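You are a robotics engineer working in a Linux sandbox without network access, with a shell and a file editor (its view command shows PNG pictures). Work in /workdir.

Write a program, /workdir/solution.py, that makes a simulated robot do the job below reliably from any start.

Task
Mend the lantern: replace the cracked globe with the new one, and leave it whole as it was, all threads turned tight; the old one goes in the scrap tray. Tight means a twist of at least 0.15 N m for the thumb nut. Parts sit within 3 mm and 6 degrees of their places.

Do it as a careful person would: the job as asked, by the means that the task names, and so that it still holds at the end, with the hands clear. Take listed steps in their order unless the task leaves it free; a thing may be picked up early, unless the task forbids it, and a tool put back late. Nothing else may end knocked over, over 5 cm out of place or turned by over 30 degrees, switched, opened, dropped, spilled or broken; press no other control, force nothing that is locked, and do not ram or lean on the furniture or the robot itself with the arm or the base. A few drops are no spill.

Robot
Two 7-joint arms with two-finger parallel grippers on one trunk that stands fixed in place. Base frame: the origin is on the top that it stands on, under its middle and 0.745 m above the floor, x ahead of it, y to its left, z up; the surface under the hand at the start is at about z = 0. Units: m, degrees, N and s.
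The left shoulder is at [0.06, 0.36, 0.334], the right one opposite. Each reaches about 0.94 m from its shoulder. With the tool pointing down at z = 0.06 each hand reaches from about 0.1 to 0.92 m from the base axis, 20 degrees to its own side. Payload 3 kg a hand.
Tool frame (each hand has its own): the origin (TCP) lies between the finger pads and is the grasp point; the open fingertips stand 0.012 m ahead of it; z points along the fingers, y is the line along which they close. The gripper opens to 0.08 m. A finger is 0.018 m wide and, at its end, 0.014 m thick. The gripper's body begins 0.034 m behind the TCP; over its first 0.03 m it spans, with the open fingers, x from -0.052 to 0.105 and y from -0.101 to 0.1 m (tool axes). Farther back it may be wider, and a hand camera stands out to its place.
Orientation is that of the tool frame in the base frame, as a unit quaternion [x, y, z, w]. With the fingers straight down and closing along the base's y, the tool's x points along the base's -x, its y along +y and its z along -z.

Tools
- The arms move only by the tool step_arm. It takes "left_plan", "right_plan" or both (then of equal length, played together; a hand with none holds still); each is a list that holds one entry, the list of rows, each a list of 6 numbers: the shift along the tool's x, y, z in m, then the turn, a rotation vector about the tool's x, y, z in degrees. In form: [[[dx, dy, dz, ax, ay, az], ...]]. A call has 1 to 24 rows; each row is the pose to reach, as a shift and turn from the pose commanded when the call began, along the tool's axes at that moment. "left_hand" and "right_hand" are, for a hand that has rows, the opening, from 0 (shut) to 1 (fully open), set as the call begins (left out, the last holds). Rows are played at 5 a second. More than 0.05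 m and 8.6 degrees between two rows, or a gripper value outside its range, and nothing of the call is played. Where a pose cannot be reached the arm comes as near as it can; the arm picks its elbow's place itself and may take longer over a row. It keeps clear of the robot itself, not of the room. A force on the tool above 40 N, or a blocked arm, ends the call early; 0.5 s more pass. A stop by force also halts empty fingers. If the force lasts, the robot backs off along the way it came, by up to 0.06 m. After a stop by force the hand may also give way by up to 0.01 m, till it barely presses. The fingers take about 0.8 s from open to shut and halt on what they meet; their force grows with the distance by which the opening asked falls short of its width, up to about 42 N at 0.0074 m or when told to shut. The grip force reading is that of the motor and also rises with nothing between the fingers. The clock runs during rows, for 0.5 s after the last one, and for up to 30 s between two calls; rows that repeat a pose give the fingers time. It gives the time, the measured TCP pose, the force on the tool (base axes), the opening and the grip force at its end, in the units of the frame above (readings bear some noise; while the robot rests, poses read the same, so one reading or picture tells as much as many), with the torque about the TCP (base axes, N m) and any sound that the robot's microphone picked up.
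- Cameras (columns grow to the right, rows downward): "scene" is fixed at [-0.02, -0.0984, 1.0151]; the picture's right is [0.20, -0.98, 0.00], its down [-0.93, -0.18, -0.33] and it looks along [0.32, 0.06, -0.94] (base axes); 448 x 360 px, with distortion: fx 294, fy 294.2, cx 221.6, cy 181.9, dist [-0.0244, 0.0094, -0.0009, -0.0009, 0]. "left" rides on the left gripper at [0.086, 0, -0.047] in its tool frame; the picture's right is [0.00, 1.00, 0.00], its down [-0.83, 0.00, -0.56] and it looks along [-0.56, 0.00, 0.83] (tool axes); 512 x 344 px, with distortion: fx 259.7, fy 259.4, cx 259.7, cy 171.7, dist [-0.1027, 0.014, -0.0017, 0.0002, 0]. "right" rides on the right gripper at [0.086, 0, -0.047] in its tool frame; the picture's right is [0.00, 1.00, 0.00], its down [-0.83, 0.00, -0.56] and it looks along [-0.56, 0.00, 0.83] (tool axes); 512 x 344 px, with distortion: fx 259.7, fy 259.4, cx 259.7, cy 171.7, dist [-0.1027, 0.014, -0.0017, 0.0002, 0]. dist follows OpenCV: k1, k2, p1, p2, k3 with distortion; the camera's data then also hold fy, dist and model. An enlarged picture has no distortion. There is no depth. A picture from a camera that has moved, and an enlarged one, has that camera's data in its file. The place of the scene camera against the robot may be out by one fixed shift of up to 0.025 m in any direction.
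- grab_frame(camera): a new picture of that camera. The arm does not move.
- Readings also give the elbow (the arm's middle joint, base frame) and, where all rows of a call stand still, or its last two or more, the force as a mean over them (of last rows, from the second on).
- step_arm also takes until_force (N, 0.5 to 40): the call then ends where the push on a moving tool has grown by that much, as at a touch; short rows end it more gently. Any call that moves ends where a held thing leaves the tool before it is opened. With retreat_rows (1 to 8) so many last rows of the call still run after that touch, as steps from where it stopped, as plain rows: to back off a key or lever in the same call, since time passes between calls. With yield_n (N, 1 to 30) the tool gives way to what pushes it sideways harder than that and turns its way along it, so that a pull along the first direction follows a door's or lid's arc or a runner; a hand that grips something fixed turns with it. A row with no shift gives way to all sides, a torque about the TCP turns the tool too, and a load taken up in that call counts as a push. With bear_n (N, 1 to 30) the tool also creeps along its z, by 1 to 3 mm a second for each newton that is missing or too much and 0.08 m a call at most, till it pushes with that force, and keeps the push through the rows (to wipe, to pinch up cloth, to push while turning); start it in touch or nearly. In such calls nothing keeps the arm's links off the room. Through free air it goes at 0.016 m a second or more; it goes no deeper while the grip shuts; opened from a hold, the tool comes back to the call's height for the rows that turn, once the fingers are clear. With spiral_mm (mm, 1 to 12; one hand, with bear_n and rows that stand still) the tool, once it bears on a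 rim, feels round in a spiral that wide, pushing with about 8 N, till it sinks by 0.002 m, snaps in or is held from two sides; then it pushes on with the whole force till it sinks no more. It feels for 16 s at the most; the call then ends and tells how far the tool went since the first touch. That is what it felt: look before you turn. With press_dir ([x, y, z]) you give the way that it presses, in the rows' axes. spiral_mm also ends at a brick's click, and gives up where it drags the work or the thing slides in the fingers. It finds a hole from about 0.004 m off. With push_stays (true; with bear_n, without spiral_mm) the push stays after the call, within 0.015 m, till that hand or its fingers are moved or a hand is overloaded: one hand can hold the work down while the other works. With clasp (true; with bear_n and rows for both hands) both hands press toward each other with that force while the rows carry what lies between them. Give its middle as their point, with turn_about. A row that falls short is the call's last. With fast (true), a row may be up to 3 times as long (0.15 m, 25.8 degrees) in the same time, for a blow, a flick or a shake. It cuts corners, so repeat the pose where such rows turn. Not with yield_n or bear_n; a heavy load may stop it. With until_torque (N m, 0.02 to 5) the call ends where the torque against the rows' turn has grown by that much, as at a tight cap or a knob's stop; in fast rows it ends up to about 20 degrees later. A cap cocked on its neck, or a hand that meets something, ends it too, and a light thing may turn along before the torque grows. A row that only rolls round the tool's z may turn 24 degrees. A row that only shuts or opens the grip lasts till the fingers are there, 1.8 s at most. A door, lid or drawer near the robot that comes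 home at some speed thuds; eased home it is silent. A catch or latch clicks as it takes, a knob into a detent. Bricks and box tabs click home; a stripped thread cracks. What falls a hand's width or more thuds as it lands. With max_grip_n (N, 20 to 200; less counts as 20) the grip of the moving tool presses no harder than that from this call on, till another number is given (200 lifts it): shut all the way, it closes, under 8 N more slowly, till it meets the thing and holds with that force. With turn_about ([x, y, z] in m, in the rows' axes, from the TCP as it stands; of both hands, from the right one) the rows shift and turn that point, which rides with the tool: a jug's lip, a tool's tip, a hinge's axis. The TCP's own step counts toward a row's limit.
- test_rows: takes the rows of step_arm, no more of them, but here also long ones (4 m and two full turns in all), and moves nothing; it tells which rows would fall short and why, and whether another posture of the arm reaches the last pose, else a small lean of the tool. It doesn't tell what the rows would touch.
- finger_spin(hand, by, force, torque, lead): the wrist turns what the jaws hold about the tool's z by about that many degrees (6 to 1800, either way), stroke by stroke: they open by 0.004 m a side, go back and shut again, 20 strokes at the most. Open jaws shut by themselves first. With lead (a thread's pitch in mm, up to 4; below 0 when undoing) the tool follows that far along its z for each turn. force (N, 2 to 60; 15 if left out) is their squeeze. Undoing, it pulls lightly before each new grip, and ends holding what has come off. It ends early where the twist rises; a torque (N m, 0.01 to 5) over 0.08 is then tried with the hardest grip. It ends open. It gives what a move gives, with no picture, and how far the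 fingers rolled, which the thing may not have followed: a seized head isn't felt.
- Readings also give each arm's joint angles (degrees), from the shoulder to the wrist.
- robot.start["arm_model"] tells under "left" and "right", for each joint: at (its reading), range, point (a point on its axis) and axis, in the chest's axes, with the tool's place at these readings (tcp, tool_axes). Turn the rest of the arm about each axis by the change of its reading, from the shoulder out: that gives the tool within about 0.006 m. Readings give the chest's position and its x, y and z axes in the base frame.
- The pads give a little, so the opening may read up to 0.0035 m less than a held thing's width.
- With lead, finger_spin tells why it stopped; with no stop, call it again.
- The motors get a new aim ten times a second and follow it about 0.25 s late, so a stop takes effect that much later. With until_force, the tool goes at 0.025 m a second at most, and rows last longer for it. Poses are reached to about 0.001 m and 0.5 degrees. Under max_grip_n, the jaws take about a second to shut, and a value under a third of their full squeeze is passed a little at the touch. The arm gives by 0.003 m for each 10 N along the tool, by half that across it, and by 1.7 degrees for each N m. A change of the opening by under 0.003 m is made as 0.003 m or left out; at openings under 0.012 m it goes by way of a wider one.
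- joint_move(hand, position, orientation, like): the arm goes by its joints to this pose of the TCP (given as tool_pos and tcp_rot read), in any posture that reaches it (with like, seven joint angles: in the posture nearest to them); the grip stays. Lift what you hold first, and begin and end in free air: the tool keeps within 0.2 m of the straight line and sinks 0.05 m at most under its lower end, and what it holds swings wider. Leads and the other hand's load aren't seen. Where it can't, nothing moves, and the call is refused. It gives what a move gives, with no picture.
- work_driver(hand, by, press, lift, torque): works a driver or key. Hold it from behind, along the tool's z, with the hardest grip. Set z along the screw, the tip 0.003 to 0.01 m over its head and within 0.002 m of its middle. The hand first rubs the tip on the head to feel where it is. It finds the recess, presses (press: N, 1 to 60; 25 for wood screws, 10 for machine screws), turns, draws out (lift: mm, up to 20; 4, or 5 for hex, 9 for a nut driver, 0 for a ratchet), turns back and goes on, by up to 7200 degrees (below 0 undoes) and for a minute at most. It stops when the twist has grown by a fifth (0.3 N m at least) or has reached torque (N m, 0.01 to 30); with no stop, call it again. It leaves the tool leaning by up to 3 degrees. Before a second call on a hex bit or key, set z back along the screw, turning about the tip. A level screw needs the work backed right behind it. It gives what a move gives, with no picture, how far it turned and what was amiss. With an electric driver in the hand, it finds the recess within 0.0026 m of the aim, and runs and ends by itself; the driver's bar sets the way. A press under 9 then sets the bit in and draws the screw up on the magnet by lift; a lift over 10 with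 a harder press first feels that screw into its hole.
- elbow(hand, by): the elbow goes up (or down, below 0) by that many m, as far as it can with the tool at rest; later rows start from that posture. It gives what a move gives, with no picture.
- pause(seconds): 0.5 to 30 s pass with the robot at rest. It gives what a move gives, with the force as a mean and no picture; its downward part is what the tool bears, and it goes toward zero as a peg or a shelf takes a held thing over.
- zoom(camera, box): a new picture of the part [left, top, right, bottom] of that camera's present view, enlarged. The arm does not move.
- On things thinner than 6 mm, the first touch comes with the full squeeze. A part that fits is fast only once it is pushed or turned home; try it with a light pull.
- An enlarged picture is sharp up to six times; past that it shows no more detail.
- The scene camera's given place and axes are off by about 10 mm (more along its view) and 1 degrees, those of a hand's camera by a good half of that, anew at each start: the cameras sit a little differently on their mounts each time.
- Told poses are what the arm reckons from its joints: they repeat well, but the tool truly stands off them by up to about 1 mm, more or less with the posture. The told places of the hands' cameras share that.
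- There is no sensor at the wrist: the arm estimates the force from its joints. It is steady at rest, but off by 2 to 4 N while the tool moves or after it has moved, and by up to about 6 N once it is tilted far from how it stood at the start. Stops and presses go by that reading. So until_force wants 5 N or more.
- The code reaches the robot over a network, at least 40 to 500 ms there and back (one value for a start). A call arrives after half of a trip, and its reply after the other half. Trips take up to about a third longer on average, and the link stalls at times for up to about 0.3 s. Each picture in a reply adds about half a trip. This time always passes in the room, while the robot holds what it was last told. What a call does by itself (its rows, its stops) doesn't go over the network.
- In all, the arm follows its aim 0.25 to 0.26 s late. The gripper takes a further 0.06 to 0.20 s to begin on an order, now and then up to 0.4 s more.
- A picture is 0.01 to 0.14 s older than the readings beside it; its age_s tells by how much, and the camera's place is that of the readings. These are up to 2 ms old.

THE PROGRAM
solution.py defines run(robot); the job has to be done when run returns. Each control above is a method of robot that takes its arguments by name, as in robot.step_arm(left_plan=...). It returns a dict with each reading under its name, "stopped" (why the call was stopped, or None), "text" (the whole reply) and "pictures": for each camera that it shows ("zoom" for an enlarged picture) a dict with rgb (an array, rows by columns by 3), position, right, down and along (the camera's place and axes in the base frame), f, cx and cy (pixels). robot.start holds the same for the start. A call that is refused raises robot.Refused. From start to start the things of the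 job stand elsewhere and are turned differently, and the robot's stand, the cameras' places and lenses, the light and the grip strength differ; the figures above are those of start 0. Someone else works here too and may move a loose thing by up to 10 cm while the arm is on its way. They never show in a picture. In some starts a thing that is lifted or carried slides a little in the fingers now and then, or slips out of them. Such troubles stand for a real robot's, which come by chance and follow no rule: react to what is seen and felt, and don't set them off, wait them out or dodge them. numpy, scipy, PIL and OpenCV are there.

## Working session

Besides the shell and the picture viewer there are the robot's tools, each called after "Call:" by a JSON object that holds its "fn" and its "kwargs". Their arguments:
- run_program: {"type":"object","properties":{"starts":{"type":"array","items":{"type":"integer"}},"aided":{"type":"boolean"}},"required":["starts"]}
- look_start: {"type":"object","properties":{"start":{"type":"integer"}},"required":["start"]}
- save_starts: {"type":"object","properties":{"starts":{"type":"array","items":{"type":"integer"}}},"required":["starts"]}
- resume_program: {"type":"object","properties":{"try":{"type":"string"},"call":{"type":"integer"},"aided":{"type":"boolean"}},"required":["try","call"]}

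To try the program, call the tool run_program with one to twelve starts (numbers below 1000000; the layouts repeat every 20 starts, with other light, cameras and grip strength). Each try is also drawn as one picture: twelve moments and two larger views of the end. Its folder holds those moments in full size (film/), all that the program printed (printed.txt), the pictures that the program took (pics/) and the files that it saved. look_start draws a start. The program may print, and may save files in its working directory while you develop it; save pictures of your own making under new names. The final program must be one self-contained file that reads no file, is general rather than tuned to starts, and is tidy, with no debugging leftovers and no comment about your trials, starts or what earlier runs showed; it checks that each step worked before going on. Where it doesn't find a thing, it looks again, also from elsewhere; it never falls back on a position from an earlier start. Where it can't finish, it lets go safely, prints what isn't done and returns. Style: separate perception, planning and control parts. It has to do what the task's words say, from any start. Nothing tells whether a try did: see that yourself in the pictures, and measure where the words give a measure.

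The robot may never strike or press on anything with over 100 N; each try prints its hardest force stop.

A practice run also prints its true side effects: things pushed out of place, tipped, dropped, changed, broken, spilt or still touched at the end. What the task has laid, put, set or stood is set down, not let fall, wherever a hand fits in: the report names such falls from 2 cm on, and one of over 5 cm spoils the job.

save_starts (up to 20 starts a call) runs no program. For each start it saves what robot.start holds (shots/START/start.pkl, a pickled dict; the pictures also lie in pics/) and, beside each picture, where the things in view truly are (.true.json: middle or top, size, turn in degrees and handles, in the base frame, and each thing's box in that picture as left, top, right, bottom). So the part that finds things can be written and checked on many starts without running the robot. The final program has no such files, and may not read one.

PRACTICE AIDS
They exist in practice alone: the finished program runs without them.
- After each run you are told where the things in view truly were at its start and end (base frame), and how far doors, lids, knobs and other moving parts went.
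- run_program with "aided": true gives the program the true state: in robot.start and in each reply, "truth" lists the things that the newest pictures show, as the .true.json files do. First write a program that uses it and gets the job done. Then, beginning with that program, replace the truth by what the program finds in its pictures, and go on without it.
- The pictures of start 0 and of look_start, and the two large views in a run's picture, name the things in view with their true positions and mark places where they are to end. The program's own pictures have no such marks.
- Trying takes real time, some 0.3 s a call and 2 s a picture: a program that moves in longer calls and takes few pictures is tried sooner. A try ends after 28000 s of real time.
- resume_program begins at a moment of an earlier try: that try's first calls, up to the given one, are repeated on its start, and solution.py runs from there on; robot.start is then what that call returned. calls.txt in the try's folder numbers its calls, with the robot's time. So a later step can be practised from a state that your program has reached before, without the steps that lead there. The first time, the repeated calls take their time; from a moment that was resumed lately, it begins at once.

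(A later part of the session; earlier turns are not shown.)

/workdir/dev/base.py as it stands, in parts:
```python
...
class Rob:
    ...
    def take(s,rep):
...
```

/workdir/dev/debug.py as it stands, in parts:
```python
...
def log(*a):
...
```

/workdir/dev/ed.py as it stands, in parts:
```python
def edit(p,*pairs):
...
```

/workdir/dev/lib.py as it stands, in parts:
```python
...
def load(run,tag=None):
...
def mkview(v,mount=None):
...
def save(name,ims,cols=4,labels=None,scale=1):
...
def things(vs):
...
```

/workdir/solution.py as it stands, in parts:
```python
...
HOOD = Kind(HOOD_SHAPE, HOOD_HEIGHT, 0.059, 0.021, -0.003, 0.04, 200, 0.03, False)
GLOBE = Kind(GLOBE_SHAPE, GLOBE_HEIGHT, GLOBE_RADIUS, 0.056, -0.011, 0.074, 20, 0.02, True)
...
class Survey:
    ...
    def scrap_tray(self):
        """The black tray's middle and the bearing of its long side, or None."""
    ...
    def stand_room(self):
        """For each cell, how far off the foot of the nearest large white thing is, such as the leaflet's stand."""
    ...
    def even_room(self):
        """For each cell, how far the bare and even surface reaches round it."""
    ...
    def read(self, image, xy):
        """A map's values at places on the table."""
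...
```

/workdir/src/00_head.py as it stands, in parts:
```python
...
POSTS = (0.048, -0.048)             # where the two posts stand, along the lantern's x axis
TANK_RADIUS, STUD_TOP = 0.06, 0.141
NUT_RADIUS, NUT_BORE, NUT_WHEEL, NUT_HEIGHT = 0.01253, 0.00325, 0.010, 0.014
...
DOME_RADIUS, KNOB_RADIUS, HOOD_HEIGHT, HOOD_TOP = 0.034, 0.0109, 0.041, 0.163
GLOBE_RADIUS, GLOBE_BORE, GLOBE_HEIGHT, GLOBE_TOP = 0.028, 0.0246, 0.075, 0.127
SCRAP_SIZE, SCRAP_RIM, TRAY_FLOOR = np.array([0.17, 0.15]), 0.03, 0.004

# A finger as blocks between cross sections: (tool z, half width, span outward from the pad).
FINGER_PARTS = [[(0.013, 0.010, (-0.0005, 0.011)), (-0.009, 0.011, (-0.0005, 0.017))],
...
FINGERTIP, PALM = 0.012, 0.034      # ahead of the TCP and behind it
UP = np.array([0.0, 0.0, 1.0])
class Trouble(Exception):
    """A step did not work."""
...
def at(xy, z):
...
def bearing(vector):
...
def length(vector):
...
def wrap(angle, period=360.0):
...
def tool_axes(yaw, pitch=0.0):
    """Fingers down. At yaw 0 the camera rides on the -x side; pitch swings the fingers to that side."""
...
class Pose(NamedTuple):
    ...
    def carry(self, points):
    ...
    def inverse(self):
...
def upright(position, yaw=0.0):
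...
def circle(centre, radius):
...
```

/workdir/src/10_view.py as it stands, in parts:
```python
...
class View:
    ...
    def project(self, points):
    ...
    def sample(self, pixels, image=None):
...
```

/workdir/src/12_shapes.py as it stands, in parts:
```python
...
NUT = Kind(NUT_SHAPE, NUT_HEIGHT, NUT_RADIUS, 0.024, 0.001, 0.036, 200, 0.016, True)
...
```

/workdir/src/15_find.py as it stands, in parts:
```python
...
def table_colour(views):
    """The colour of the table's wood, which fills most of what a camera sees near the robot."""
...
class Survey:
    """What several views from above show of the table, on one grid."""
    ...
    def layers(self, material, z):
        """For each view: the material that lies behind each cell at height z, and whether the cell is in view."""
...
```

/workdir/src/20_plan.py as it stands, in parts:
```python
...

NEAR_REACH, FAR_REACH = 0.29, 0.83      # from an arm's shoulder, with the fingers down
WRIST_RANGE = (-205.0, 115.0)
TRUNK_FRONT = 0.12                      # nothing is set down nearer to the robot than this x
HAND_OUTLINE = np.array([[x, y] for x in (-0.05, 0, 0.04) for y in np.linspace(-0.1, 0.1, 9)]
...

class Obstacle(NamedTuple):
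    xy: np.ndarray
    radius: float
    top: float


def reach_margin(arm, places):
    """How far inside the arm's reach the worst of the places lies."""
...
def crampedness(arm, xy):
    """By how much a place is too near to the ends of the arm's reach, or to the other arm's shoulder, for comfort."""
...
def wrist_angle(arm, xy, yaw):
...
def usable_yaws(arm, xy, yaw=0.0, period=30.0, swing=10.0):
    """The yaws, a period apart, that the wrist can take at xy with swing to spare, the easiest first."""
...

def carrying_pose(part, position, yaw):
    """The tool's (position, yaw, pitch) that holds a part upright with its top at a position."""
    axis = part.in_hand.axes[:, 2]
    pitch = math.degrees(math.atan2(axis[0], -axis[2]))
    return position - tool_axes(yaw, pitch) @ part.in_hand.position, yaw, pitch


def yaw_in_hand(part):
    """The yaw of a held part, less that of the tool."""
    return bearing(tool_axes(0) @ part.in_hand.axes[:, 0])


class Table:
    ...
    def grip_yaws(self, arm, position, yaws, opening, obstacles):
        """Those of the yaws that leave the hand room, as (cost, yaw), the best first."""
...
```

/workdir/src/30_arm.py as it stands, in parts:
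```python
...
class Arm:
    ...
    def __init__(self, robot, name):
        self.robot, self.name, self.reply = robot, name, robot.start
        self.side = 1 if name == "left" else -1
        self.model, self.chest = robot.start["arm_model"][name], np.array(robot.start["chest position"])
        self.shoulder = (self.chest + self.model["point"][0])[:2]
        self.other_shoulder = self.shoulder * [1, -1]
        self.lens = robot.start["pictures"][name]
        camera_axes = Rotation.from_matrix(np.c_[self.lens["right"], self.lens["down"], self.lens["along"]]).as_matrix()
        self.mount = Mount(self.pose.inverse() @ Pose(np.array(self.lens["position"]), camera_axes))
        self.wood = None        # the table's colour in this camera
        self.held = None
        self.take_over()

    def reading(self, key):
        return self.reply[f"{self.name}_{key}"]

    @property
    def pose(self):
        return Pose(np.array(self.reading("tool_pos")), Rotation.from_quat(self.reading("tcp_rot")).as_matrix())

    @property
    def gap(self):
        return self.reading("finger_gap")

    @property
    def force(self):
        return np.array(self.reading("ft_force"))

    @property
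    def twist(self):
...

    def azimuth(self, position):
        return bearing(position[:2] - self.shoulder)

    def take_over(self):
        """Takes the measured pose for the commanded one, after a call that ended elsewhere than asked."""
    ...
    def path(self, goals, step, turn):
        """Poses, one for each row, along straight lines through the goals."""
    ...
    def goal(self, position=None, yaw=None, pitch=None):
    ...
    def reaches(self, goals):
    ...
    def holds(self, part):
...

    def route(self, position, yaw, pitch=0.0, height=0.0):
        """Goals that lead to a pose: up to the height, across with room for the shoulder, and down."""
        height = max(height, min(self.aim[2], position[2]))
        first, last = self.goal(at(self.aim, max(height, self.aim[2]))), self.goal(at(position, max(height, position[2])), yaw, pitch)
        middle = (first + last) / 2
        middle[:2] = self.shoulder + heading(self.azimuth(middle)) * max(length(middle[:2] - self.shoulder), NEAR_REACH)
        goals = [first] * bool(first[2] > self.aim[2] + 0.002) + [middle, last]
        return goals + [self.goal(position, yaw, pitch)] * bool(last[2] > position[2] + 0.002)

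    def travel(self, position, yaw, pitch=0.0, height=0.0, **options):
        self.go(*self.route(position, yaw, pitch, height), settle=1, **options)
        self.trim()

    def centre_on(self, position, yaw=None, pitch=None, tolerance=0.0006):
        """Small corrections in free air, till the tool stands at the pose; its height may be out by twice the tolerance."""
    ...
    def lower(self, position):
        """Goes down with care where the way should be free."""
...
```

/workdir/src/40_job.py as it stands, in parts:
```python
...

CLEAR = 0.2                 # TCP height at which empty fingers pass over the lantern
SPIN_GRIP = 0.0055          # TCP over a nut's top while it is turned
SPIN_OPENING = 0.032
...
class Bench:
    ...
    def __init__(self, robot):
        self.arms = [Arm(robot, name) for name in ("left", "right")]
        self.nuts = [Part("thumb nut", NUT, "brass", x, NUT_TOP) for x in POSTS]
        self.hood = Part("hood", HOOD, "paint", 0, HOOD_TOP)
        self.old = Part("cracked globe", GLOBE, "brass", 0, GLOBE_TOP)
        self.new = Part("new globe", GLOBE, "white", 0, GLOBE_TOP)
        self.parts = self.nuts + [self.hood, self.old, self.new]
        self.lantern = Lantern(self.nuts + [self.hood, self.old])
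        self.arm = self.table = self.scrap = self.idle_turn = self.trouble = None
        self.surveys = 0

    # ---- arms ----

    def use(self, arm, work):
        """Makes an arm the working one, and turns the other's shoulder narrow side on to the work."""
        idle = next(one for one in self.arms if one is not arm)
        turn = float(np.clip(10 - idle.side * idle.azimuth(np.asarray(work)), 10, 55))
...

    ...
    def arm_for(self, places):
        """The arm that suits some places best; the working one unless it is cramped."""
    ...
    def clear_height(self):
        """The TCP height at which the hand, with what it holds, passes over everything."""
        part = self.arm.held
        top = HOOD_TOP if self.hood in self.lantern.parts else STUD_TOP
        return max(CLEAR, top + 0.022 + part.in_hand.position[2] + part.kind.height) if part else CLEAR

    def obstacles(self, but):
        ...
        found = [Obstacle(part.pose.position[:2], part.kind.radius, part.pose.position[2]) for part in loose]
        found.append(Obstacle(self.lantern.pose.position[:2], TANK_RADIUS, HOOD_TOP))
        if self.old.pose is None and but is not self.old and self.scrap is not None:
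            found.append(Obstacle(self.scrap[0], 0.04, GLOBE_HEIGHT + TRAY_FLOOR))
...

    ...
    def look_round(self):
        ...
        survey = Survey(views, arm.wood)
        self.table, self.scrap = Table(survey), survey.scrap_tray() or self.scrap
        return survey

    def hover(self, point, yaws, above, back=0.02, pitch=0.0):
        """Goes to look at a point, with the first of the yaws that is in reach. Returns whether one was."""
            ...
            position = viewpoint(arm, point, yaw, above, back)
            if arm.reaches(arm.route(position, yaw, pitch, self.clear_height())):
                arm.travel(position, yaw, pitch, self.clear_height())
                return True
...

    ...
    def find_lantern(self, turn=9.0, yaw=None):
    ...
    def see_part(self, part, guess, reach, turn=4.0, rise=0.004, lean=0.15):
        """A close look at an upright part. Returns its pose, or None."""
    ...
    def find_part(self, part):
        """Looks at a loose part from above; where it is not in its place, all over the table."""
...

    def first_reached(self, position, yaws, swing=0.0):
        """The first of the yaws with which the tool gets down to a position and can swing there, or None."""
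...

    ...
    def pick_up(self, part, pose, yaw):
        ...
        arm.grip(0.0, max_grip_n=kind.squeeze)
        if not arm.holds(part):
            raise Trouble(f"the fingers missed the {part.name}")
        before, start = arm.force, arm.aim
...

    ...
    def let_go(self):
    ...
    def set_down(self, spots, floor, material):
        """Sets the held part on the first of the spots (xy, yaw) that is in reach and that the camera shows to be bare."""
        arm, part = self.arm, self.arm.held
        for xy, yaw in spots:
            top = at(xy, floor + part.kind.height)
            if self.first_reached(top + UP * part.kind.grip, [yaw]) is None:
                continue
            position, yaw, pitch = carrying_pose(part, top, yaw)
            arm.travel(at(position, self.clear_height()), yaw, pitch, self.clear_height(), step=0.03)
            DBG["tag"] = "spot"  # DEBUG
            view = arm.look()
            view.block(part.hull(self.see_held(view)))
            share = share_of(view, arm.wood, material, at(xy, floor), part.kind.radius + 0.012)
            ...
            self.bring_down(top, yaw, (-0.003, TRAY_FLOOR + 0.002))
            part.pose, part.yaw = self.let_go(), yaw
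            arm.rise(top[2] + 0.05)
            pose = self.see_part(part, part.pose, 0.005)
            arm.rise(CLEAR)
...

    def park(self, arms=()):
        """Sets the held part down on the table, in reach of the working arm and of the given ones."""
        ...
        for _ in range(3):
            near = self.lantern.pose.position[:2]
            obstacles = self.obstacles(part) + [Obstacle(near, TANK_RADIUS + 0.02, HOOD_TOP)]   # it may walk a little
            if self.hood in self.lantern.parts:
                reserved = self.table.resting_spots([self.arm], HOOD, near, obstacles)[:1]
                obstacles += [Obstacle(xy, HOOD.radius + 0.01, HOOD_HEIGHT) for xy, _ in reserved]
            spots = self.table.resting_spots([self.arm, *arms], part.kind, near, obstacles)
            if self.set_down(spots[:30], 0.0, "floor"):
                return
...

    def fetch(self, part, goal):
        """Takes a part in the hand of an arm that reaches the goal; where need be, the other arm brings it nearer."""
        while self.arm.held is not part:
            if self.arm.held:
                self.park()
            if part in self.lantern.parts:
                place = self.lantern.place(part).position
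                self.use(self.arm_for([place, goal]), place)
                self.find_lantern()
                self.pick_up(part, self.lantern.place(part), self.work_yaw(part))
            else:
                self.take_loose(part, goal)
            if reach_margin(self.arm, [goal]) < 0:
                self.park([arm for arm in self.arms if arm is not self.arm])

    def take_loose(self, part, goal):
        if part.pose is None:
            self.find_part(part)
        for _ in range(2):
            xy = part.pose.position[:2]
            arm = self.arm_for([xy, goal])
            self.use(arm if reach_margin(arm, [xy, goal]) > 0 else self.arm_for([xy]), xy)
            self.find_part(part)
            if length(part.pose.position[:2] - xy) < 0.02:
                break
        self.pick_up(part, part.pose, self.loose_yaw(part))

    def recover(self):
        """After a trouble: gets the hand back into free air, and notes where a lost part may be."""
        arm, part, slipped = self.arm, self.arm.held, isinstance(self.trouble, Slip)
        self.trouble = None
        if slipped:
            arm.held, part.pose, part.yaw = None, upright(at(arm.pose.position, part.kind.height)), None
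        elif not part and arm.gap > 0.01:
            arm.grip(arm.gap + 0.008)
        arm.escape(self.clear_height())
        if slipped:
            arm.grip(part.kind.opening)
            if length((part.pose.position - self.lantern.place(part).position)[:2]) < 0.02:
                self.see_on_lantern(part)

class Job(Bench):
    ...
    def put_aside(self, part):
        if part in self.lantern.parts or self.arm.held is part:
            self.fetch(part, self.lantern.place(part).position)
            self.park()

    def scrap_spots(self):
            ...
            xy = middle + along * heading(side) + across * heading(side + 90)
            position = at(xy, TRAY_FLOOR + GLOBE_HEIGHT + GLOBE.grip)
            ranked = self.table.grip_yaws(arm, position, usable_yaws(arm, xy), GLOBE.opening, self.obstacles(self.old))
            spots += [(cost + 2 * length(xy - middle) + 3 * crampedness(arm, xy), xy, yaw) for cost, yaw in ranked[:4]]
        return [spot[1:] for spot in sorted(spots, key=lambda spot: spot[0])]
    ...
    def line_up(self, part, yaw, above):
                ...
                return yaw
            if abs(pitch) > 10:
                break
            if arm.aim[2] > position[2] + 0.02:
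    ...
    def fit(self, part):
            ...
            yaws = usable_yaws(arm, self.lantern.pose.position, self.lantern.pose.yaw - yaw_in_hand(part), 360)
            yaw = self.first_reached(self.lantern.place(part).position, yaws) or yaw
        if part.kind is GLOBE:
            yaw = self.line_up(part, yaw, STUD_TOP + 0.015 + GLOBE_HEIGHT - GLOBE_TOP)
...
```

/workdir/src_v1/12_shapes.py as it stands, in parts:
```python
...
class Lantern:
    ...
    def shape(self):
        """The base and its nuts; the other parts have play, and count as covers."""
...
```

```bash
cd /workdir && rm -rf src_v2 && cp -r src src_v2 && python3 - <<'E'
from dev.ed import edit
edit('src/00_head.py',
("SCRAP_SIZE, SCRAP_RIM, TRAY_FLOOR = np.array([0.17, 0.15]), 0.03, 0.004\n",
 "SCRAP_SIZE, SCRAP_RIM, TRAY_FLOOR = np.array([0.17, 0.15]), 0.03, 0.004\nSTAND_TOP, STAND_LEAN = 0.265, 0.3  # of the leaflet's stand, whose face leans away from the robot\n"))
s=open('src/20_plan.py').read()
a=s.index('TRUNK_FRONT ='); b=s.index('class Obstacle')
s=s[:a]+'''SHOULDER_ROOM = 0.21                    # a low hand keeps this far from the other arm's shoulder
PARKING = (0.12, 0.6), (-0.42, 0.42)    # the x and y between which parts are set down
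LEAN = 15.0                             # of a hand that has no room upright

# Points of the hand's body, on two levels, and of a fingertip, in the tool's frame.
HAND_POINTS = np.array([[x, y, z] for x in np.arange(-0.05, 0.116, 0.015) for y in np.linspace(-0.1, 0.1, 15)
                        for z in (-PALM, -PALM - 0.08) if x < 0.045 or abs(y) < 0.045])
FINGER_POINTS = np.array([[x, y, FINGERTIP] for x in (-0.01, 0.01) for y in (0, 0.017)])


'''+s[b:]
a=s.index('def carrying_pose'); b=s.index('def yaw_in_hand')
s=s[:a]+'''def pitch_in_hand(part):
    """The tool's pitch at which a held part is upright."""
    axis = part.in_hand.axes[:, 2]
    return math.degrees(math.atan2(axis[0], -axis[2]))


def yaw_in_hand(part):
    """The yaw of a held part, less that of the tool."""
    return bearing(tool_axes(0, pitch_in_hand(part)) @ part.in_hand.axes[:, 0])


def askew(part):
    """Whether a part sits too crookedly in the fingers to be fitted."""
    return abs(pitch_in_hand(part)) > 10 or (not part.kind.round and abs(wrap(yaw_in_hand(part) + 90, 180)) > 40)


def carrying_pose(part, position, yaw):
    """The tool's (position, yaw, pitch) that holds a part upright with its top at a position."""
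    pitch = pitch_in_hand(part)
    return position - tool_axes(yaw, pitch) @ part.in_hand.position, yaw, pitch


def grip_position(kind, top, pitch=0.0):
    """Where the TCP takes a part; leaning fingers reach lower with one corner."""
    return top + UP * (kind.grip + 0.009 * abs(math.radians(pitch)))


def hand_points(position, yaw, pitch=0.0, opening=0.08):
    finger = FINGER_POINTS + [0, opening / 2, 0]
    return Pose(position, tool_axes(yaw, pitch)).carry(np.concatenate([HAND_POINTS, finger, finger * [1, -1, 1]]))


class Table:
    """Room on the table, as a survey shows it."""

    def __init__(self, survey):
        self.survey, self.even, self.stand = survey, survey.even_room(), survey.stand_room()

    def stand_gap(self, points):
        """How far some points stay from the leaflet's stand."""
        points = points[points[:, 2] < STAND_TOP + 0.01]
        return self.survey.read(self.stand, points[:, :2] - points[:, 2:] * [STAND_LEAN, 0]).min(initial=1.0)

    def clearance(self, points, obstacles):
        gaps = [np.linalg.norm(points[points[:, 2] < one.top + 0.005, :2] - one.xy, axis=1).min(initial=1.0) - one.radius
                for one in obstacles]
        return min(gaps + [self.stand_gap(points) - 0.01])

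    def grips(self, arm, kind, top, yaws, pitch, obstacles):
        """Those of the yaws that leave the hand room round a part, as (cost, yaw), the best first."""
        found = []
        for yaw in yaws:
            points = hand_points(grip_position(kind, top, pitch), yaw, pitch, kind.opening)
            room = self.clearance(points, obstacles)
            low = points[(points[:, 2] < SCRAP_RIM) & (np.linalg.norm(points - top, axis=1) > 0.03)]
            rim_room = self.survey.read(self.even, low[:, :2]).min(initial=0.01)
            if room > 0.004:
                cost = 5 * max(0.04 - room, 0) + 15 * (0.01 - rim_room) + abs(wrist_angle(arm, top, yaw) + 45) / 1500
                found.append((cost, yaw))
        return sorted(found)

    def leeway(self, arms, xy, obstacles):
        """How far a part could be pushed from xy and still be easy to take."""
        tall = [length(xy - one.xy) - one.radius - 0.056 for one in obstacles if one.top > HOOD_HEIGHT + 0.01]
        robot = [length(xy - arms[0].other_shoulder) - SHOULDER_ROOM, length(xy) - PARKING[0][0]]
        return min(tall + robot + [reach_margin(arm, [xy]) for arm in arms] + [self.survey.read(self.stand, xy) - 0.04])

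    def resting_spots(self, arms, kind, pitch, home, obstacles):
        """Bare places in reach of the arms where the first can set a part down, as (xy, yaw), the best first."""
        grid = self.survey.grid[::4, ::4].reshape(-1, 2)
        low, high = np.transpose(PARKING)
        places, spots = [], []
        for xy in grid[np.all((grid > low) & (grid < high), 1)]:
            margin = min(reach_margin(arm, [xy]) for arm in arms)
            room = min([self.survey.read(self.even, xy)] + [length(xy - one.xy) - one.radius for one in obstacles])
            room -= max(kind.radius, kind.opening / 2)
            if min(margin - 0.02, room - 0.005, self.survey.read(self.stand, xy) - 0.06) > 0:
                way = self.stand_gap(np.linspace(at(home, CLEAR), at(xy, CLEAR), 12))
                cost = 0.3 * length(xy - home) + 4 * max(0.03 - room, 0) + 5 * max(0.14 - way, 0)
                cost += 3 * max(crampedness(arm, xy) for arm in arms) + 3 * max(0.1 - self.leeway(arms, xy, obstacles), 0)
                places.append((cost, xy))
        for cost, xy in sorted(places, key=lambda place: place[0])[:80]:
            yaws = usable_yaws(arms[0], xy, swing=30)
            spots += [(cost + more, xy, yaw) for more, yaw in self.grips(arms[0], kind, at(xy, kind.height), yaws, pitch, obstacles)[:1]]
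        return [spot[1:] for spot in sorted(spots, key=lambda spot: spot[0])]
'''
s=s.replace('''NEAR_REACH, FAR_REACH =''','''CLEAR = 0.2                             # TCP height at which empty fingers pass over the lantern
NEAR_REACH, FAR_REACH =''')
open('src/20_plan.py','w').write(s)

edit('src/30_arm.py',
("        self.held = None\n        self.take_over()","        self.table = self.held = None\n        self.take_over()"),
('''    def azimuth(self, position):''','''    @property
    def hang(self):
        """How far the fingers, or what they hold, reach below the TCP."""
        return self.held.in_hand.position[2] + self.held.kind.height if self.held else FINGERTIP

    def azimuth(self, position):'''),
('''    def route(self, position, yaw, pitch=0.0, height=0.0):
        """Goals that lead''','''    def legs(self, position, yaw, pitch, height):
        """Goals that lead'''),
('''    def travel(self,''','''    def route(self, position, yaw, pitch=0.0, height=0.0):
        """As legs, but over the top of the leaflet's stand where they would graze it on the way."""
        goals = self.legs(position, yaw, pitch, height)
        if self.table:
            poses = [self.goal()] + self.path(goals, 0.03, 15.0)
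            gaps = [self.table.stand_gap(hand_points(pose[:3], *pose[3:])) for pose in poses]
            if min(gaps) < min(0.015, gaps[0] - 0.005, gaps[-1] - 0.005):
                log("   over the stand", goals[-1], min(gaps))  # DEBUG
                return self.legs(position, yaw, pitch, max(height, STAND_TOP + 0.025 + self.hang))
        return goals

    def travel(self,'''))

s=open('src/40_job.py').read()
a=s.index('    def first_reached'); b=s.index('        if not arm.holds(part):\n            raise Trouble(f"the fingers missed')
s=s[:a]+'''    def gets_to(self, position, yaw, pitch=0.0, swing=0.0):
        """Whether the tool gets down to a pose and can swing there."""
        arm, height = self.arm, self.clear_height()
        goals = arm.route(at(position, height), yaw, pitch, height)
        goals += [arm.goal(at(position, z), yaw, pitch) for z in np.linspace(height, position[2], 15)]
        return arm.reaches(goals + [arm.goal(position - UP * 0.006, yaw + turn, pitch) for turn in (-swing, swing)])

    def work_yaw(self, part, swing=0.0):
        """The yaw for a part's place on the lantern: the fingers close along the posts' line on the hood, else across it."""
        top = self.lantern.place(part).position
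        for yaw in usable_yaws(self.arm, top, self.lantern.pose.yaw + 90 * (part is self.hood), 180, swing + 10):
            if self.gets_to(grip_position(part.kind, top), yaw, 0.0, swing):
                return yaw
        raise Trouble(f"the place of the {part.name} is out of reach")

    def loose_grip(self, part):
        """The yaw and pitch at which to take a loose part, or None. Grips that it can be fitted with come first."""
        arm, kind, pose = self.arm, part.kind, part.pose
        yaws, ranked = usable_yaws(arm, pose.position, 0.0 if kind.round else pose.yaw + 90), []
        for pitch in (0.0, -LEAN, LEAN):
            for cost, yaw in self.table.grips(arm, kind, pose.position, yaws, pitch, self.obstacles(part)):
                cost += 0.4 * bool(pitch) + abs(yaw - (arm.yaw if part.yaw is None else part.yaw)) / 1000
                cost += 0.3 * sum(length(xy - pose.position[:2]) < 0.015 and abs(wrap(yaw - tried, 180)) < 45 for xy, tried in self.failed)
                if not kind.round:
                    same_way_round = usable_yaws(arm, self.lantern.pose.position, yaw + self.lantern.pose.yaw - pose.yaw, 360)
                    cost += 0.6 * (abs(wrap(yaw - pose.yaw - 90, 180)) > 15) + 0.3 * (not same_way_round)
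                ranked.append((cost, yaw, pitch))
        for _, yaw, pitch in sorted(ranked):
            if self.gets_to(grip_position(kind, pose.position, pitch), yaw, pitch):
                return yaw, pitch
        return None

    def pick_up(self, part, guess, yaw, pitch=0.0):
        arm, kind = self.arm, part.kind
        arm.travel(at(guess.position, CLEAR), yaw, pitch, CLEAR, opening=kind.opening)
        arm.lower(guess.position + UP * 0.035)
        pose = self.see_part(part, guess, 0.005)
        if pose is None:
            raise Trouble(f"the {part.name} is not where it just was")
        arm.centre_on(pose.position + UP * 0.03, yaw if kind.round else yaw + wrap(pose.yaw - guess.yaw, 180))
        arm.lower(grip_position(kind, pose.position, pitch))
        arm.centre_on(grip_position(kind, pose.position, pitch))
        part.in_hand = arm.pose.inverse() @ pose
        arm.grip(0.0, max_grip_n=kind.squeeze)
'''+s[b:]
a=s.index('    def fetch(self'); b=s.index('    def recover(self')
s=s[:a]+'''    def fetch(self, part, goal):
        """Gets a part straight into the hand of an arm that reaches the goal; where need be, by way of the table."""
        for _ in range(4):
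            if self.arm.held and self.arm.held is not part:
                self.park()
            if part in self.lantern.parts:
                place = self.lantern.place(part).position
                self.use(self.arm_for([place, goal]), place)
                self.find_lantern()
                self.pick_up(part, self.lantern.place(part), self.work_yaw(part))
            elif not self.arm.held:
                self.take_loose(part, goal)
            if reach_margin(self.arm, [goal]) < 0:
                self.park([self.other_arm])
            elif askew(part):
                self.park()
            else:
                return
        raise Trouble(f"there is no good hold on the {part.name}")

    def take_loose(self, part, goal):
        if part.pose is None:
            self.find_part(part)
        for _ in range(2):
            xy = part.pose.position[:2]
            arm = self.arm_for([xy, goal])
            self.use(arm if reach_margin(arm, [xy, goal]) > 0 else self.arm_for([xy]), xy)
            self.find_part(part)
            if length(part.pose.position[:2] - xy) < 0.02:
                break
        xy, grip = part.pose.position[:2], self.loose_grip(part)
        if grip is None and reach_margin(self.other_arm, [xy]) > -0.02:
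            self.use(self.other_arm, xy)
            grip = self.loose_grip(part)
        if grip is None:
            raise Trouble(f"there is no room to take the {part.name}")
        log("grip", part.name, xy, grip)  # DEBUG
        self.failed.append((xy, grip[0]))
        self.pick_up(part, part.pose, *grip)
        self.failed.pop()

'''+s[b:]
open('src/40_job.py','w').write(s)
edit('src/40_job.py',
("CLEAR = 0.2                 # TCP height at which empty fingers pass over the lantern\n",""),
("        self.surveys = 0\n","        self.surveys = 0\n        self.failed = []        # (xy, yaw) at which a part could not be taken or set down\n"),
('''    def use(self, arm, work):''','''    @property
    def other_arm(self):
        return next(arm for arm in self.arms if arm is not self.arm)

    def use(self, arm, work):'''),
('''        part = self.arm.held
        top = HOOD_TOP if self.hood in self.lantern.parts else STUD_TOP
        return max(CLEAR, top + 0.022 + part.in_hand.position[2] + part.kind.height) if part else CLEAR
''','''        return max(CLEAR, (HOOD_TOP if self.hood in self.lantern.parts else STUD_TOP) + 0.022 + self.arm.hang)
'''),
('''        found.append(Obstacle(self.lantern.pose.position[:2], TANK_RADIUS, HOOD_TOP))
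''','''        for x, radius, top in [(0, TANK_RADIUS, TANK_TOP), (0, DOME_RADIUS, HOOD_TOP)] + [(x, NUT_RADIUS, HOOD_TOP) for x in POSTS]:
            found.append(Obstacle(self.lantern.pose.carry([x, 0, 0])[:2], radius, top))
'''),
('''        self.table, self.scrap = Table(survey), survey.scrap_tray() or self.scrap
''','''        self.table, self.scrap = Table(survey), survey.scrap_tray() or self.scrap
        for one in self.arms:
            one.table = self.table
'''),
('''            if arm.reaches(arm.route(position, yaw, pitch, self.clear_height())):
''','''            room = self.table.stand_gap(hand_points(position, yaw, pitch))
            if room > 0.004 and arm.reaches(arm.route(position, yaw, pitch, self.clear_height())):
'''),
('''            if self.first_reached(top + UP * part.kind.grip, [yaw]) is None:
                continue
            position, yaw, pitch = carrying_pose(part, top, yaw)
''','''            position, yaw, pitch = carrying_pose(part, top, yaw)
            if any(length(xy - tried) < 0.025 for tried, _ in self.failed) or not self.gets_to(position, yaw, pitch):
                continue
            self.failed.append((xy, yaw))
'''),
('''            part.pose, part.yaw = self.let_go(), yaw
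''','''            part.pose, part.yaw = self.let_go(), yaw
            self.failed.pop()
'''),
('''            near = self.lantern.pose.position[:2]
            obstacles = self.obstacles(part) + [Obstacle(near, TANK_RADIUS + 0.02, HOOD_TOP)]   # it may walk a little
            if self.hood in self.lantern.parts:
                reserved = self.table.resting_spots([self.arm], HOOD, near, obstacles)[:1]
''','''            home = self.lantern.pose.position[:2]
            obstacles = self.obstacles(part) + [Obstacle(home, TANK_RADIUS + 0.02, HOOD_TOP)]   # it may walk a little
            if self.hood in self.lantern.parts:
                reserved = self.table.resting_spots([self.arm], HOOD, 0.0, home, obstacles)[:1]
'''),
("self.table.resting_spots([self.arm, *arms], part.kind, near, obstacles)","self.table.resting_spots([self.arm, *arms], part.kind, pitch_in_hand(part), home, obstacles)"),
("self.set_down(spots[:30], 0.0","self.set_down(spots, 0.0"),
('''            self.fetch(part, self.lantern.place(part).position)
            self.park()
''','''            if self.arm.held is not part:
                self.fetch(part, self.lantern.place(part).position)
            self.park()
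        else:
            self.find_part(part)
'''),
('''            position = at(xy, TRAY_FLOOR + GLOBE_HEIGHT + GLOBE.grip)
            ranked = self.table.grip_yaws(arm, position, usable_yaws(arm, xy), GLOBE.opening, self.obstacles(self.old))
''','''            top = at(xy, TRAY_FLOOR + GLOBE_HEIGHT)
            ranked = self.table.grips(arm, GLOBE, top, usable_yaws(arm, xy), pitch_in_hand(self.old), self.obstacles(self.old))
'''),
('''            yaw = self.first_reached(self.lantern.place(part).position, yaws) or yaw
''','''            yaw = next((one for one in yaws if self.gets_to(self.lantern.place(part).position, one)), yaw)
'''),
("            if abs(pitch) > 10:\n","            if askew(part):\n"),
)
edit('src/00_head.py',("TANK_RADIUS, STUD_TOP = 0.06, 0.141","TANK_RADIUS, TANK_TOP, STUD_TOP = 0.06, 0.052, 0.141"))
E
grep -n "first_reached\|grip_yaws\|loose_yaw\|TRUNK_FRONT" src/*.py dev/debug.py dev/embed.py dev/mock.py; ./build.sh; python3 dev/lint.py solution.py | head; cat dev/embed.py
```

```text
built
unused local side in __init__
unused local x in model
unused local top in model
unused local others in likely_places
unused local R in debug_move
undefined resumed in debug_resume
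unused os
attr? self CELL 515
attr? self CELL 571
attr? self CELL 582
# embed.py RUN STEP -> dev/state.py ; prints the call to resume from
import sys,pickle,base64,zlib
run,name=sys.argv[1:3]
st=pickle.load(open(f'runs/{run}/cp_{name}.pkl','rb'))
calls=[l.split() for l in open(f'runs/{run}/calls.txt') if l[0].isdigit()]
print('resume',run,[c[0] for c in calls if c[3] in('step_arm','joint_move','pause') and float(c[1])<=st['clock']+0.051][-1])
open('dev/state.py','w').write(f"\nimport base64,zlib\nSTATE=pickle.loads(zlib.decompress(base64.b64decode({base64.b64encode(zlib.compress(pickle.dumps(st)))!r})))\n"+'''
def resumed(robot):
    st=STATE; job=Job(robot); DBG['first']=st['index']
    for a,d in zip(job.arms,st['arms']):
        for k in('aim','aim_axes','yaw','pitch','wood'): setattr(a,k,d[k])
        a.mount=Mount(Pose(*d['told'])); a.mount.error,a.mount.proven=d['error'],d['proven']
        a.held=None if d['held'] is None else job.parts[d['held']]
    job.arm=job.arms[st['arm']]; job.lantern.parts=[]; job.lantern.pose=Pose(*st['lantern']); job.scrap=st['scrap']; job.idle_turn=st.get('idle_turn',56)
    for p,d in zip(job.parts,st['parts']):
        p.rise,p.yaw,p.pose,p.in_hand=d['rise'],d['yaw'],d['pose'] and Pose(*d['pose']),d['in_hand'] and Pose(*d['in_hand'])
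        if d['on']: job.lantern.parts.append(p)
        if d['seated']: job.seated[p]=d['seated']
    t=object.__new__(Table); t.survey=Survey([],None); t.even,t.stand=st['even']*0.002,st['stand']*0.002; job.table=t
    return job
''')grep: dev/mock.py: No such file or directory
```

```bash
cd /workdir && python3 - <<'E'
from dev.ed import edit
edit('src/40_job.py',
('''        for xy, yaw in spots:
            top = at(xy, floor + part.kind.height)
''','''        for xy, yaw in sorted(spots, key=lambda spot: sum(length(spot[0] - tried) < 0.025 for tried, _ in self.failed)):
            top = at(xy, floor + part.kind.height)
'''),
("            if any(length(xy - tried) < 0.025 for tried, _ in self.failed) or not self.gets_to(position, yaw, pitch):","            if not self.gets_to(position, yaw, pitch):"))
edit('dev/embed.py',("job.table=t\n","job.table=t\n    for a in job.arms: a.table=t\n"))
E
cat > dev/t20.py <<'E'
# parking spots on saved surveys; stand map against the true leaflet
from dev.lib import *
import time
class A:
    def __init__(s,side): s.side=side; s.shoulder=np.array([.06,.36*side]); s.other_shoulder=s.shoulder*[1,-1]
    def azimuth(s,p): return bearing(p[:2]-s.shoulder)
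ims=[];labs=[]
for run in sys.argv[1:]:
    vs=load(run,'survey')[:3]; views=[mkview(v) for v in vs]; T=things(vs)
    sv=Survey(views,table_colour(views)); tb=Table(sv); L=T['lantern base']; home=np.array(L['centre'][:2]); lp=upright(at(home,0),L['yaw'])
    arms=[A(1),A(-1)]; arm=max(arms,key=lambda a:min(reach_margin(a,[home]),0.025)+0.005*(a is arms[0]))
    obs=[Obstacle(lp.carry([x,0,0])[:2],r,t) for x,r,t in [(0,TANK_RADIUS+.02,HOOD_TOP)]]+[Obstacle(np.array(T['new globe']['centre'][:2]),.028,.079),Obstacle(sv.scrap_tray()[0],.04,.079)]
    t0=time.time(); out=[]
    h=tb.resting_spots([arm],HOOD,0.,home,obs); dt=time.time()-t0
    o2=obs+[Obstacle(h[0][0],HOOD.radius+.01,HOOD_HEIGHT)]
    for k in range(2):
        n=tb.resting_spots([arm],NUT,0.,home,o2); out.append((n[0],NUT)); o2.append(Obstacle(n[0][0],NUT_RADIUS,NUT_HEIGHT)); obs.append(o2[-1])
    out.append((tb.resting_spots([arm],HOOD,0.,home,obs)[0],HOOD))
    pts=np.dstack([sv.grid,np.zeros(sv.grid.shape[:2])]); im=np.zeros(pts.shape,np.float32); near=np.full(pts.shape[:2],9.)
    for v in views:
        px=v.project(pts); d=np.linalg.norm(pts-v.origin,axis=-1); b=v.holds(px)&(d<near); im[b]=v.sample(px)[b]; near[b]=d[b]
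    im[tb.stand==0]*=[1,.5,.5]; im=np.ascontiguousarray(im.clip(0,255).astype(np.uint8)); f=lambda p:tuple(np.round((np.asarray(p)[:2]-sv.grid[0,0])/sv.CELL).astype(int).tolist())
    F=T['leaflet']; fp=upright(at(F['centre'],0),F['yaw']).carry([[sx*.21,sy*.0965,0] for sx,sy in((1,1),(1,-1),(-1,-1),(-1,1))])
    cv2.polylines(im,[np.array([f(p) for p in fp])],True,(0,0,255),1)
    for (xy,yaw),kind in out: cv2.circle(im,f(xy),int(kind.radius/sv.CELL),(0,255,255),1)
    front=fp[np.argsort(fp[:,0])[:2]]; err=sv.read(tb.stand,np.linspace(*front,9)[:,:2])
    print(run[-3:],'LR'[arm.side<0],home,[(np.round(xy,2).tolist(),int(yaw),round(tb.leeway([arm],xy,obs[:3]),3)) for (xy,yaw),k in out],'t',round(dt,1),'foot err',round(err.max(),3),'stand@L',round(float(sv.read(tb.stand,home)),3))
    ims.append(np.ascontiguousarray(im.transpose(1,0,2)[::-1,::-1])); labs.append(run[-3:])
save('my/spots.png',ims,4,labs)
E
python3 -m dev.t20 $(cd runs; ls -d 013_start1{00,01,02,03,04,05,06,07,08,09,10,11} 022_start11{2,8} 024_start117 024_start132)
```

```text
100 L [ 0.147 -0.097] [([0.38, 0.11], -90, 0.101), ([0.51, 0.32], -60, 0.162), ([0.56, 0.21], -60, np.float64(0.15))] t 0.1 foot err 0.017 stand@L 0.199
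101 L [0.145 0.04 ] [([0.35, -0.05], -120, 0.078), ([0.49, 0.42], -60, np.float64(0.095)), ([0.45, -0.26], -90, 0.103)] t 0.1 foot err 0.076 stand@L 0.242
102 L [0.382 0.002] [([0.38, 0.24], -30, 0.054), ([0.48, 0.42], -30, np.float64(0.126)), ([0.17, -0.05], -120, 0.06)] t 0.1 foot err 0.081 stand@L 0.104
103 L [ 0.194 -0.117] [([0.46, 0.35], -60, 0.112), ([0.56, 0.35], -60, 0.208), ([0.49, 0.22], -60, np.float64(0.113))] t 0.2 foot err 0.038 stand@L 0.204
104 L [ 0.206 -0.2  ] [([0.45, 0.24], -60, 0.114), ([0.54, 0.24], -60, 0.207), ([0.48, 0.11], -90, np.float64(0.107))] t 0.2 foot err 0.006 stand@L 0.15
105 L [ 0.355 -0.014] [([0.45, 0.42], -30, 0.1), ([0.14, -0.1], -120, 0.051), ([0.46, -0.26], -60, 0.09)] t 0.1 foot err 0.076 stand@L 0.132
106 L [ 0.31  -0.005] [([0.45, 0.42], -30, 0.1), ([0.4, 0.3], -60, 0.053), ([0.14, -0.1], 0, 0.051)] t 0.2 foot err 0.074 stand@L 0.172
107 L [0.224 0.066] [([0.33, -0.32], -120, 0.067), ([0.4, -0.35], -120, 0.042), ([0.43, -0.24], -90, 0.099)] t 0.2 foot err 0.071 stand@L 0.228
108 L [0.261 0.012] [([0.37, 0.24], -180, 0.039), ([0.13, -0.11], -90, 0.047), ([0.54, 0.35], -60, np.float64(0.14))] t 0.2 foot err 0.071 stand@L 0.234
109 L [ 0.373 -0.001] [([0.48, 0.42], -30, np.float64(0.127)), ([0.46, -0.29], -180, 0.064), ([0.16, -0.1], -120, 0.065)] t 0.2 foot err 0.074 stand@L 0.112
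110 L [ 0.224 -0.097] [([0.45, 0.42], -60, 0.1), ([0.59, 0.42], -30, 0.243), ([0.49, 0.3], -60, 0.148)] t 0.2 foot err 0.051 stand@L 0.238
111 L [0.268 0.085] [([0.35, -0.32], -120, 0.083), ([0.41, -0.13], -90, 0.074), ([0.45, -0.24], -90, 0.117)] t 0.1 foot err 0.068 stand@L 0.216
112 L [ 0.192 -0.103] [([0.45, 0.42], -30, 0.1), ([0.53, 0.42], -30, 0.179), ([0.51, 0.27], -60, 0.169)] t 0.1 foot err 0.027 stand@L 0.218
118 L [0.313 0.046] [([0.49, -0.26], -180, 0.071), ([0.38, 0.29], -30, 0.04), ([0.16, -0.1], -90, 0.065)] t 0.2 foot err 0.07 stand@L 0.164
117 L [ 0.255 -0.121] [([0.16, 0.03], -60, 0.041), ([0.41, -0.34], -180, 0.045), ([0.45, 0.42], -30, 0.1)] t 0.1 foot err 0.074 stand@L 0.2
132 L [ 0.192 -0.103] [([0.46, 0.4], -30, 0.114), ([0.54, 0.42], -30, 0.195), ([0.53, 0.27], -60, np.float64(0.184))] t 0.2 foot err 0.038 stand@L 0.209
```

View /workdir/my/spots.png

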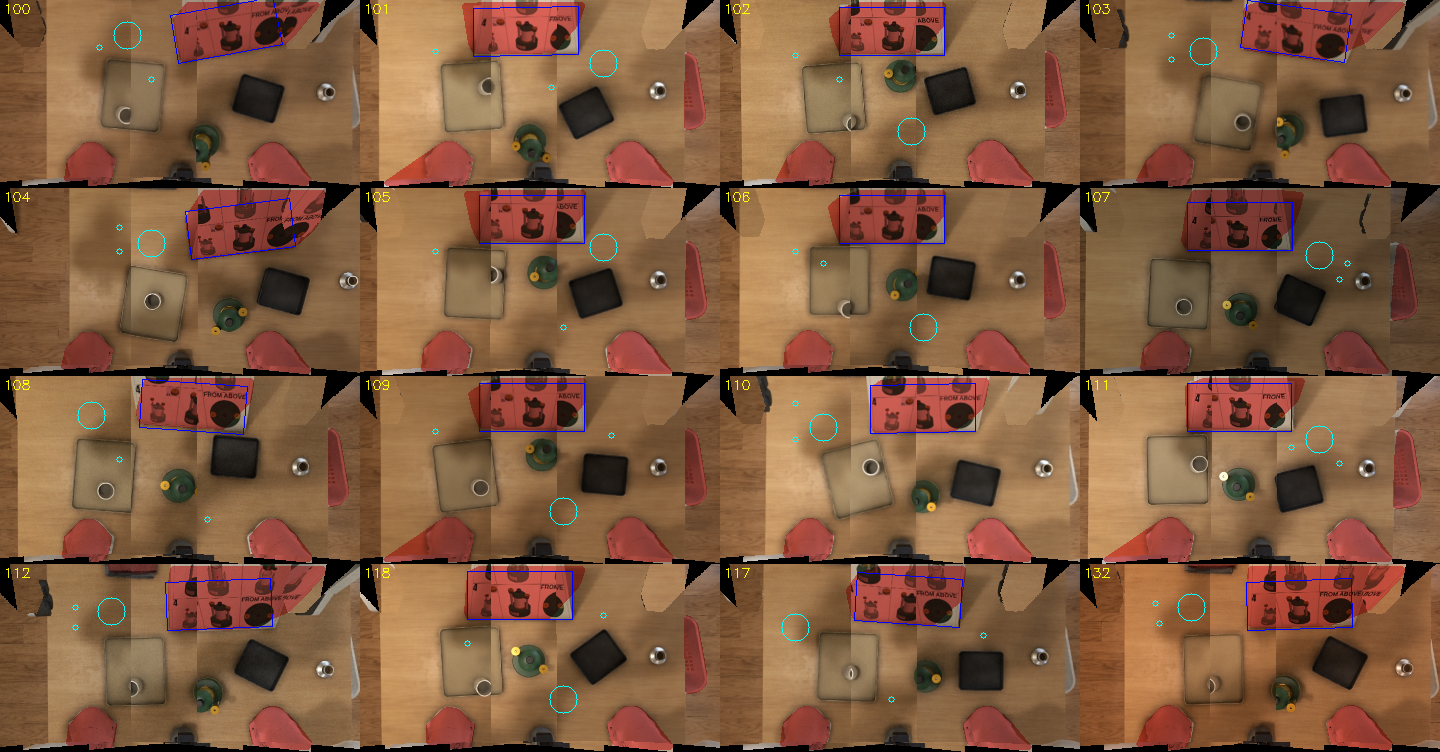

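```bash
cd /workdir && cat > dev/t21.py <<'E'
from dev.lib import *
ims=[]
for run in sys.argv[1:]:
    vs=load(run,'survey')[:3]; views=[mkview(v) for v in vs]; sv=Survey(views,table_colour(views))
    ch=[]
    for m in ('white','paint','black'):
        amount,seen=map(sum,zip(*sv.layers(m,0.0))); ch.append(255*amount/np.maximum(seen,1))
    im=np.dstack(ch); ims.append(np.ascontiguousarray(im.transpose(1,0,2)[::-1,::-1]))
save('my/white.png',ims,2,scale=2)
E
python3 -m dev.t21 013_start102 013_start105 013_start108 013_start104 022_start118 024_start117
```

```text
(no output)
```

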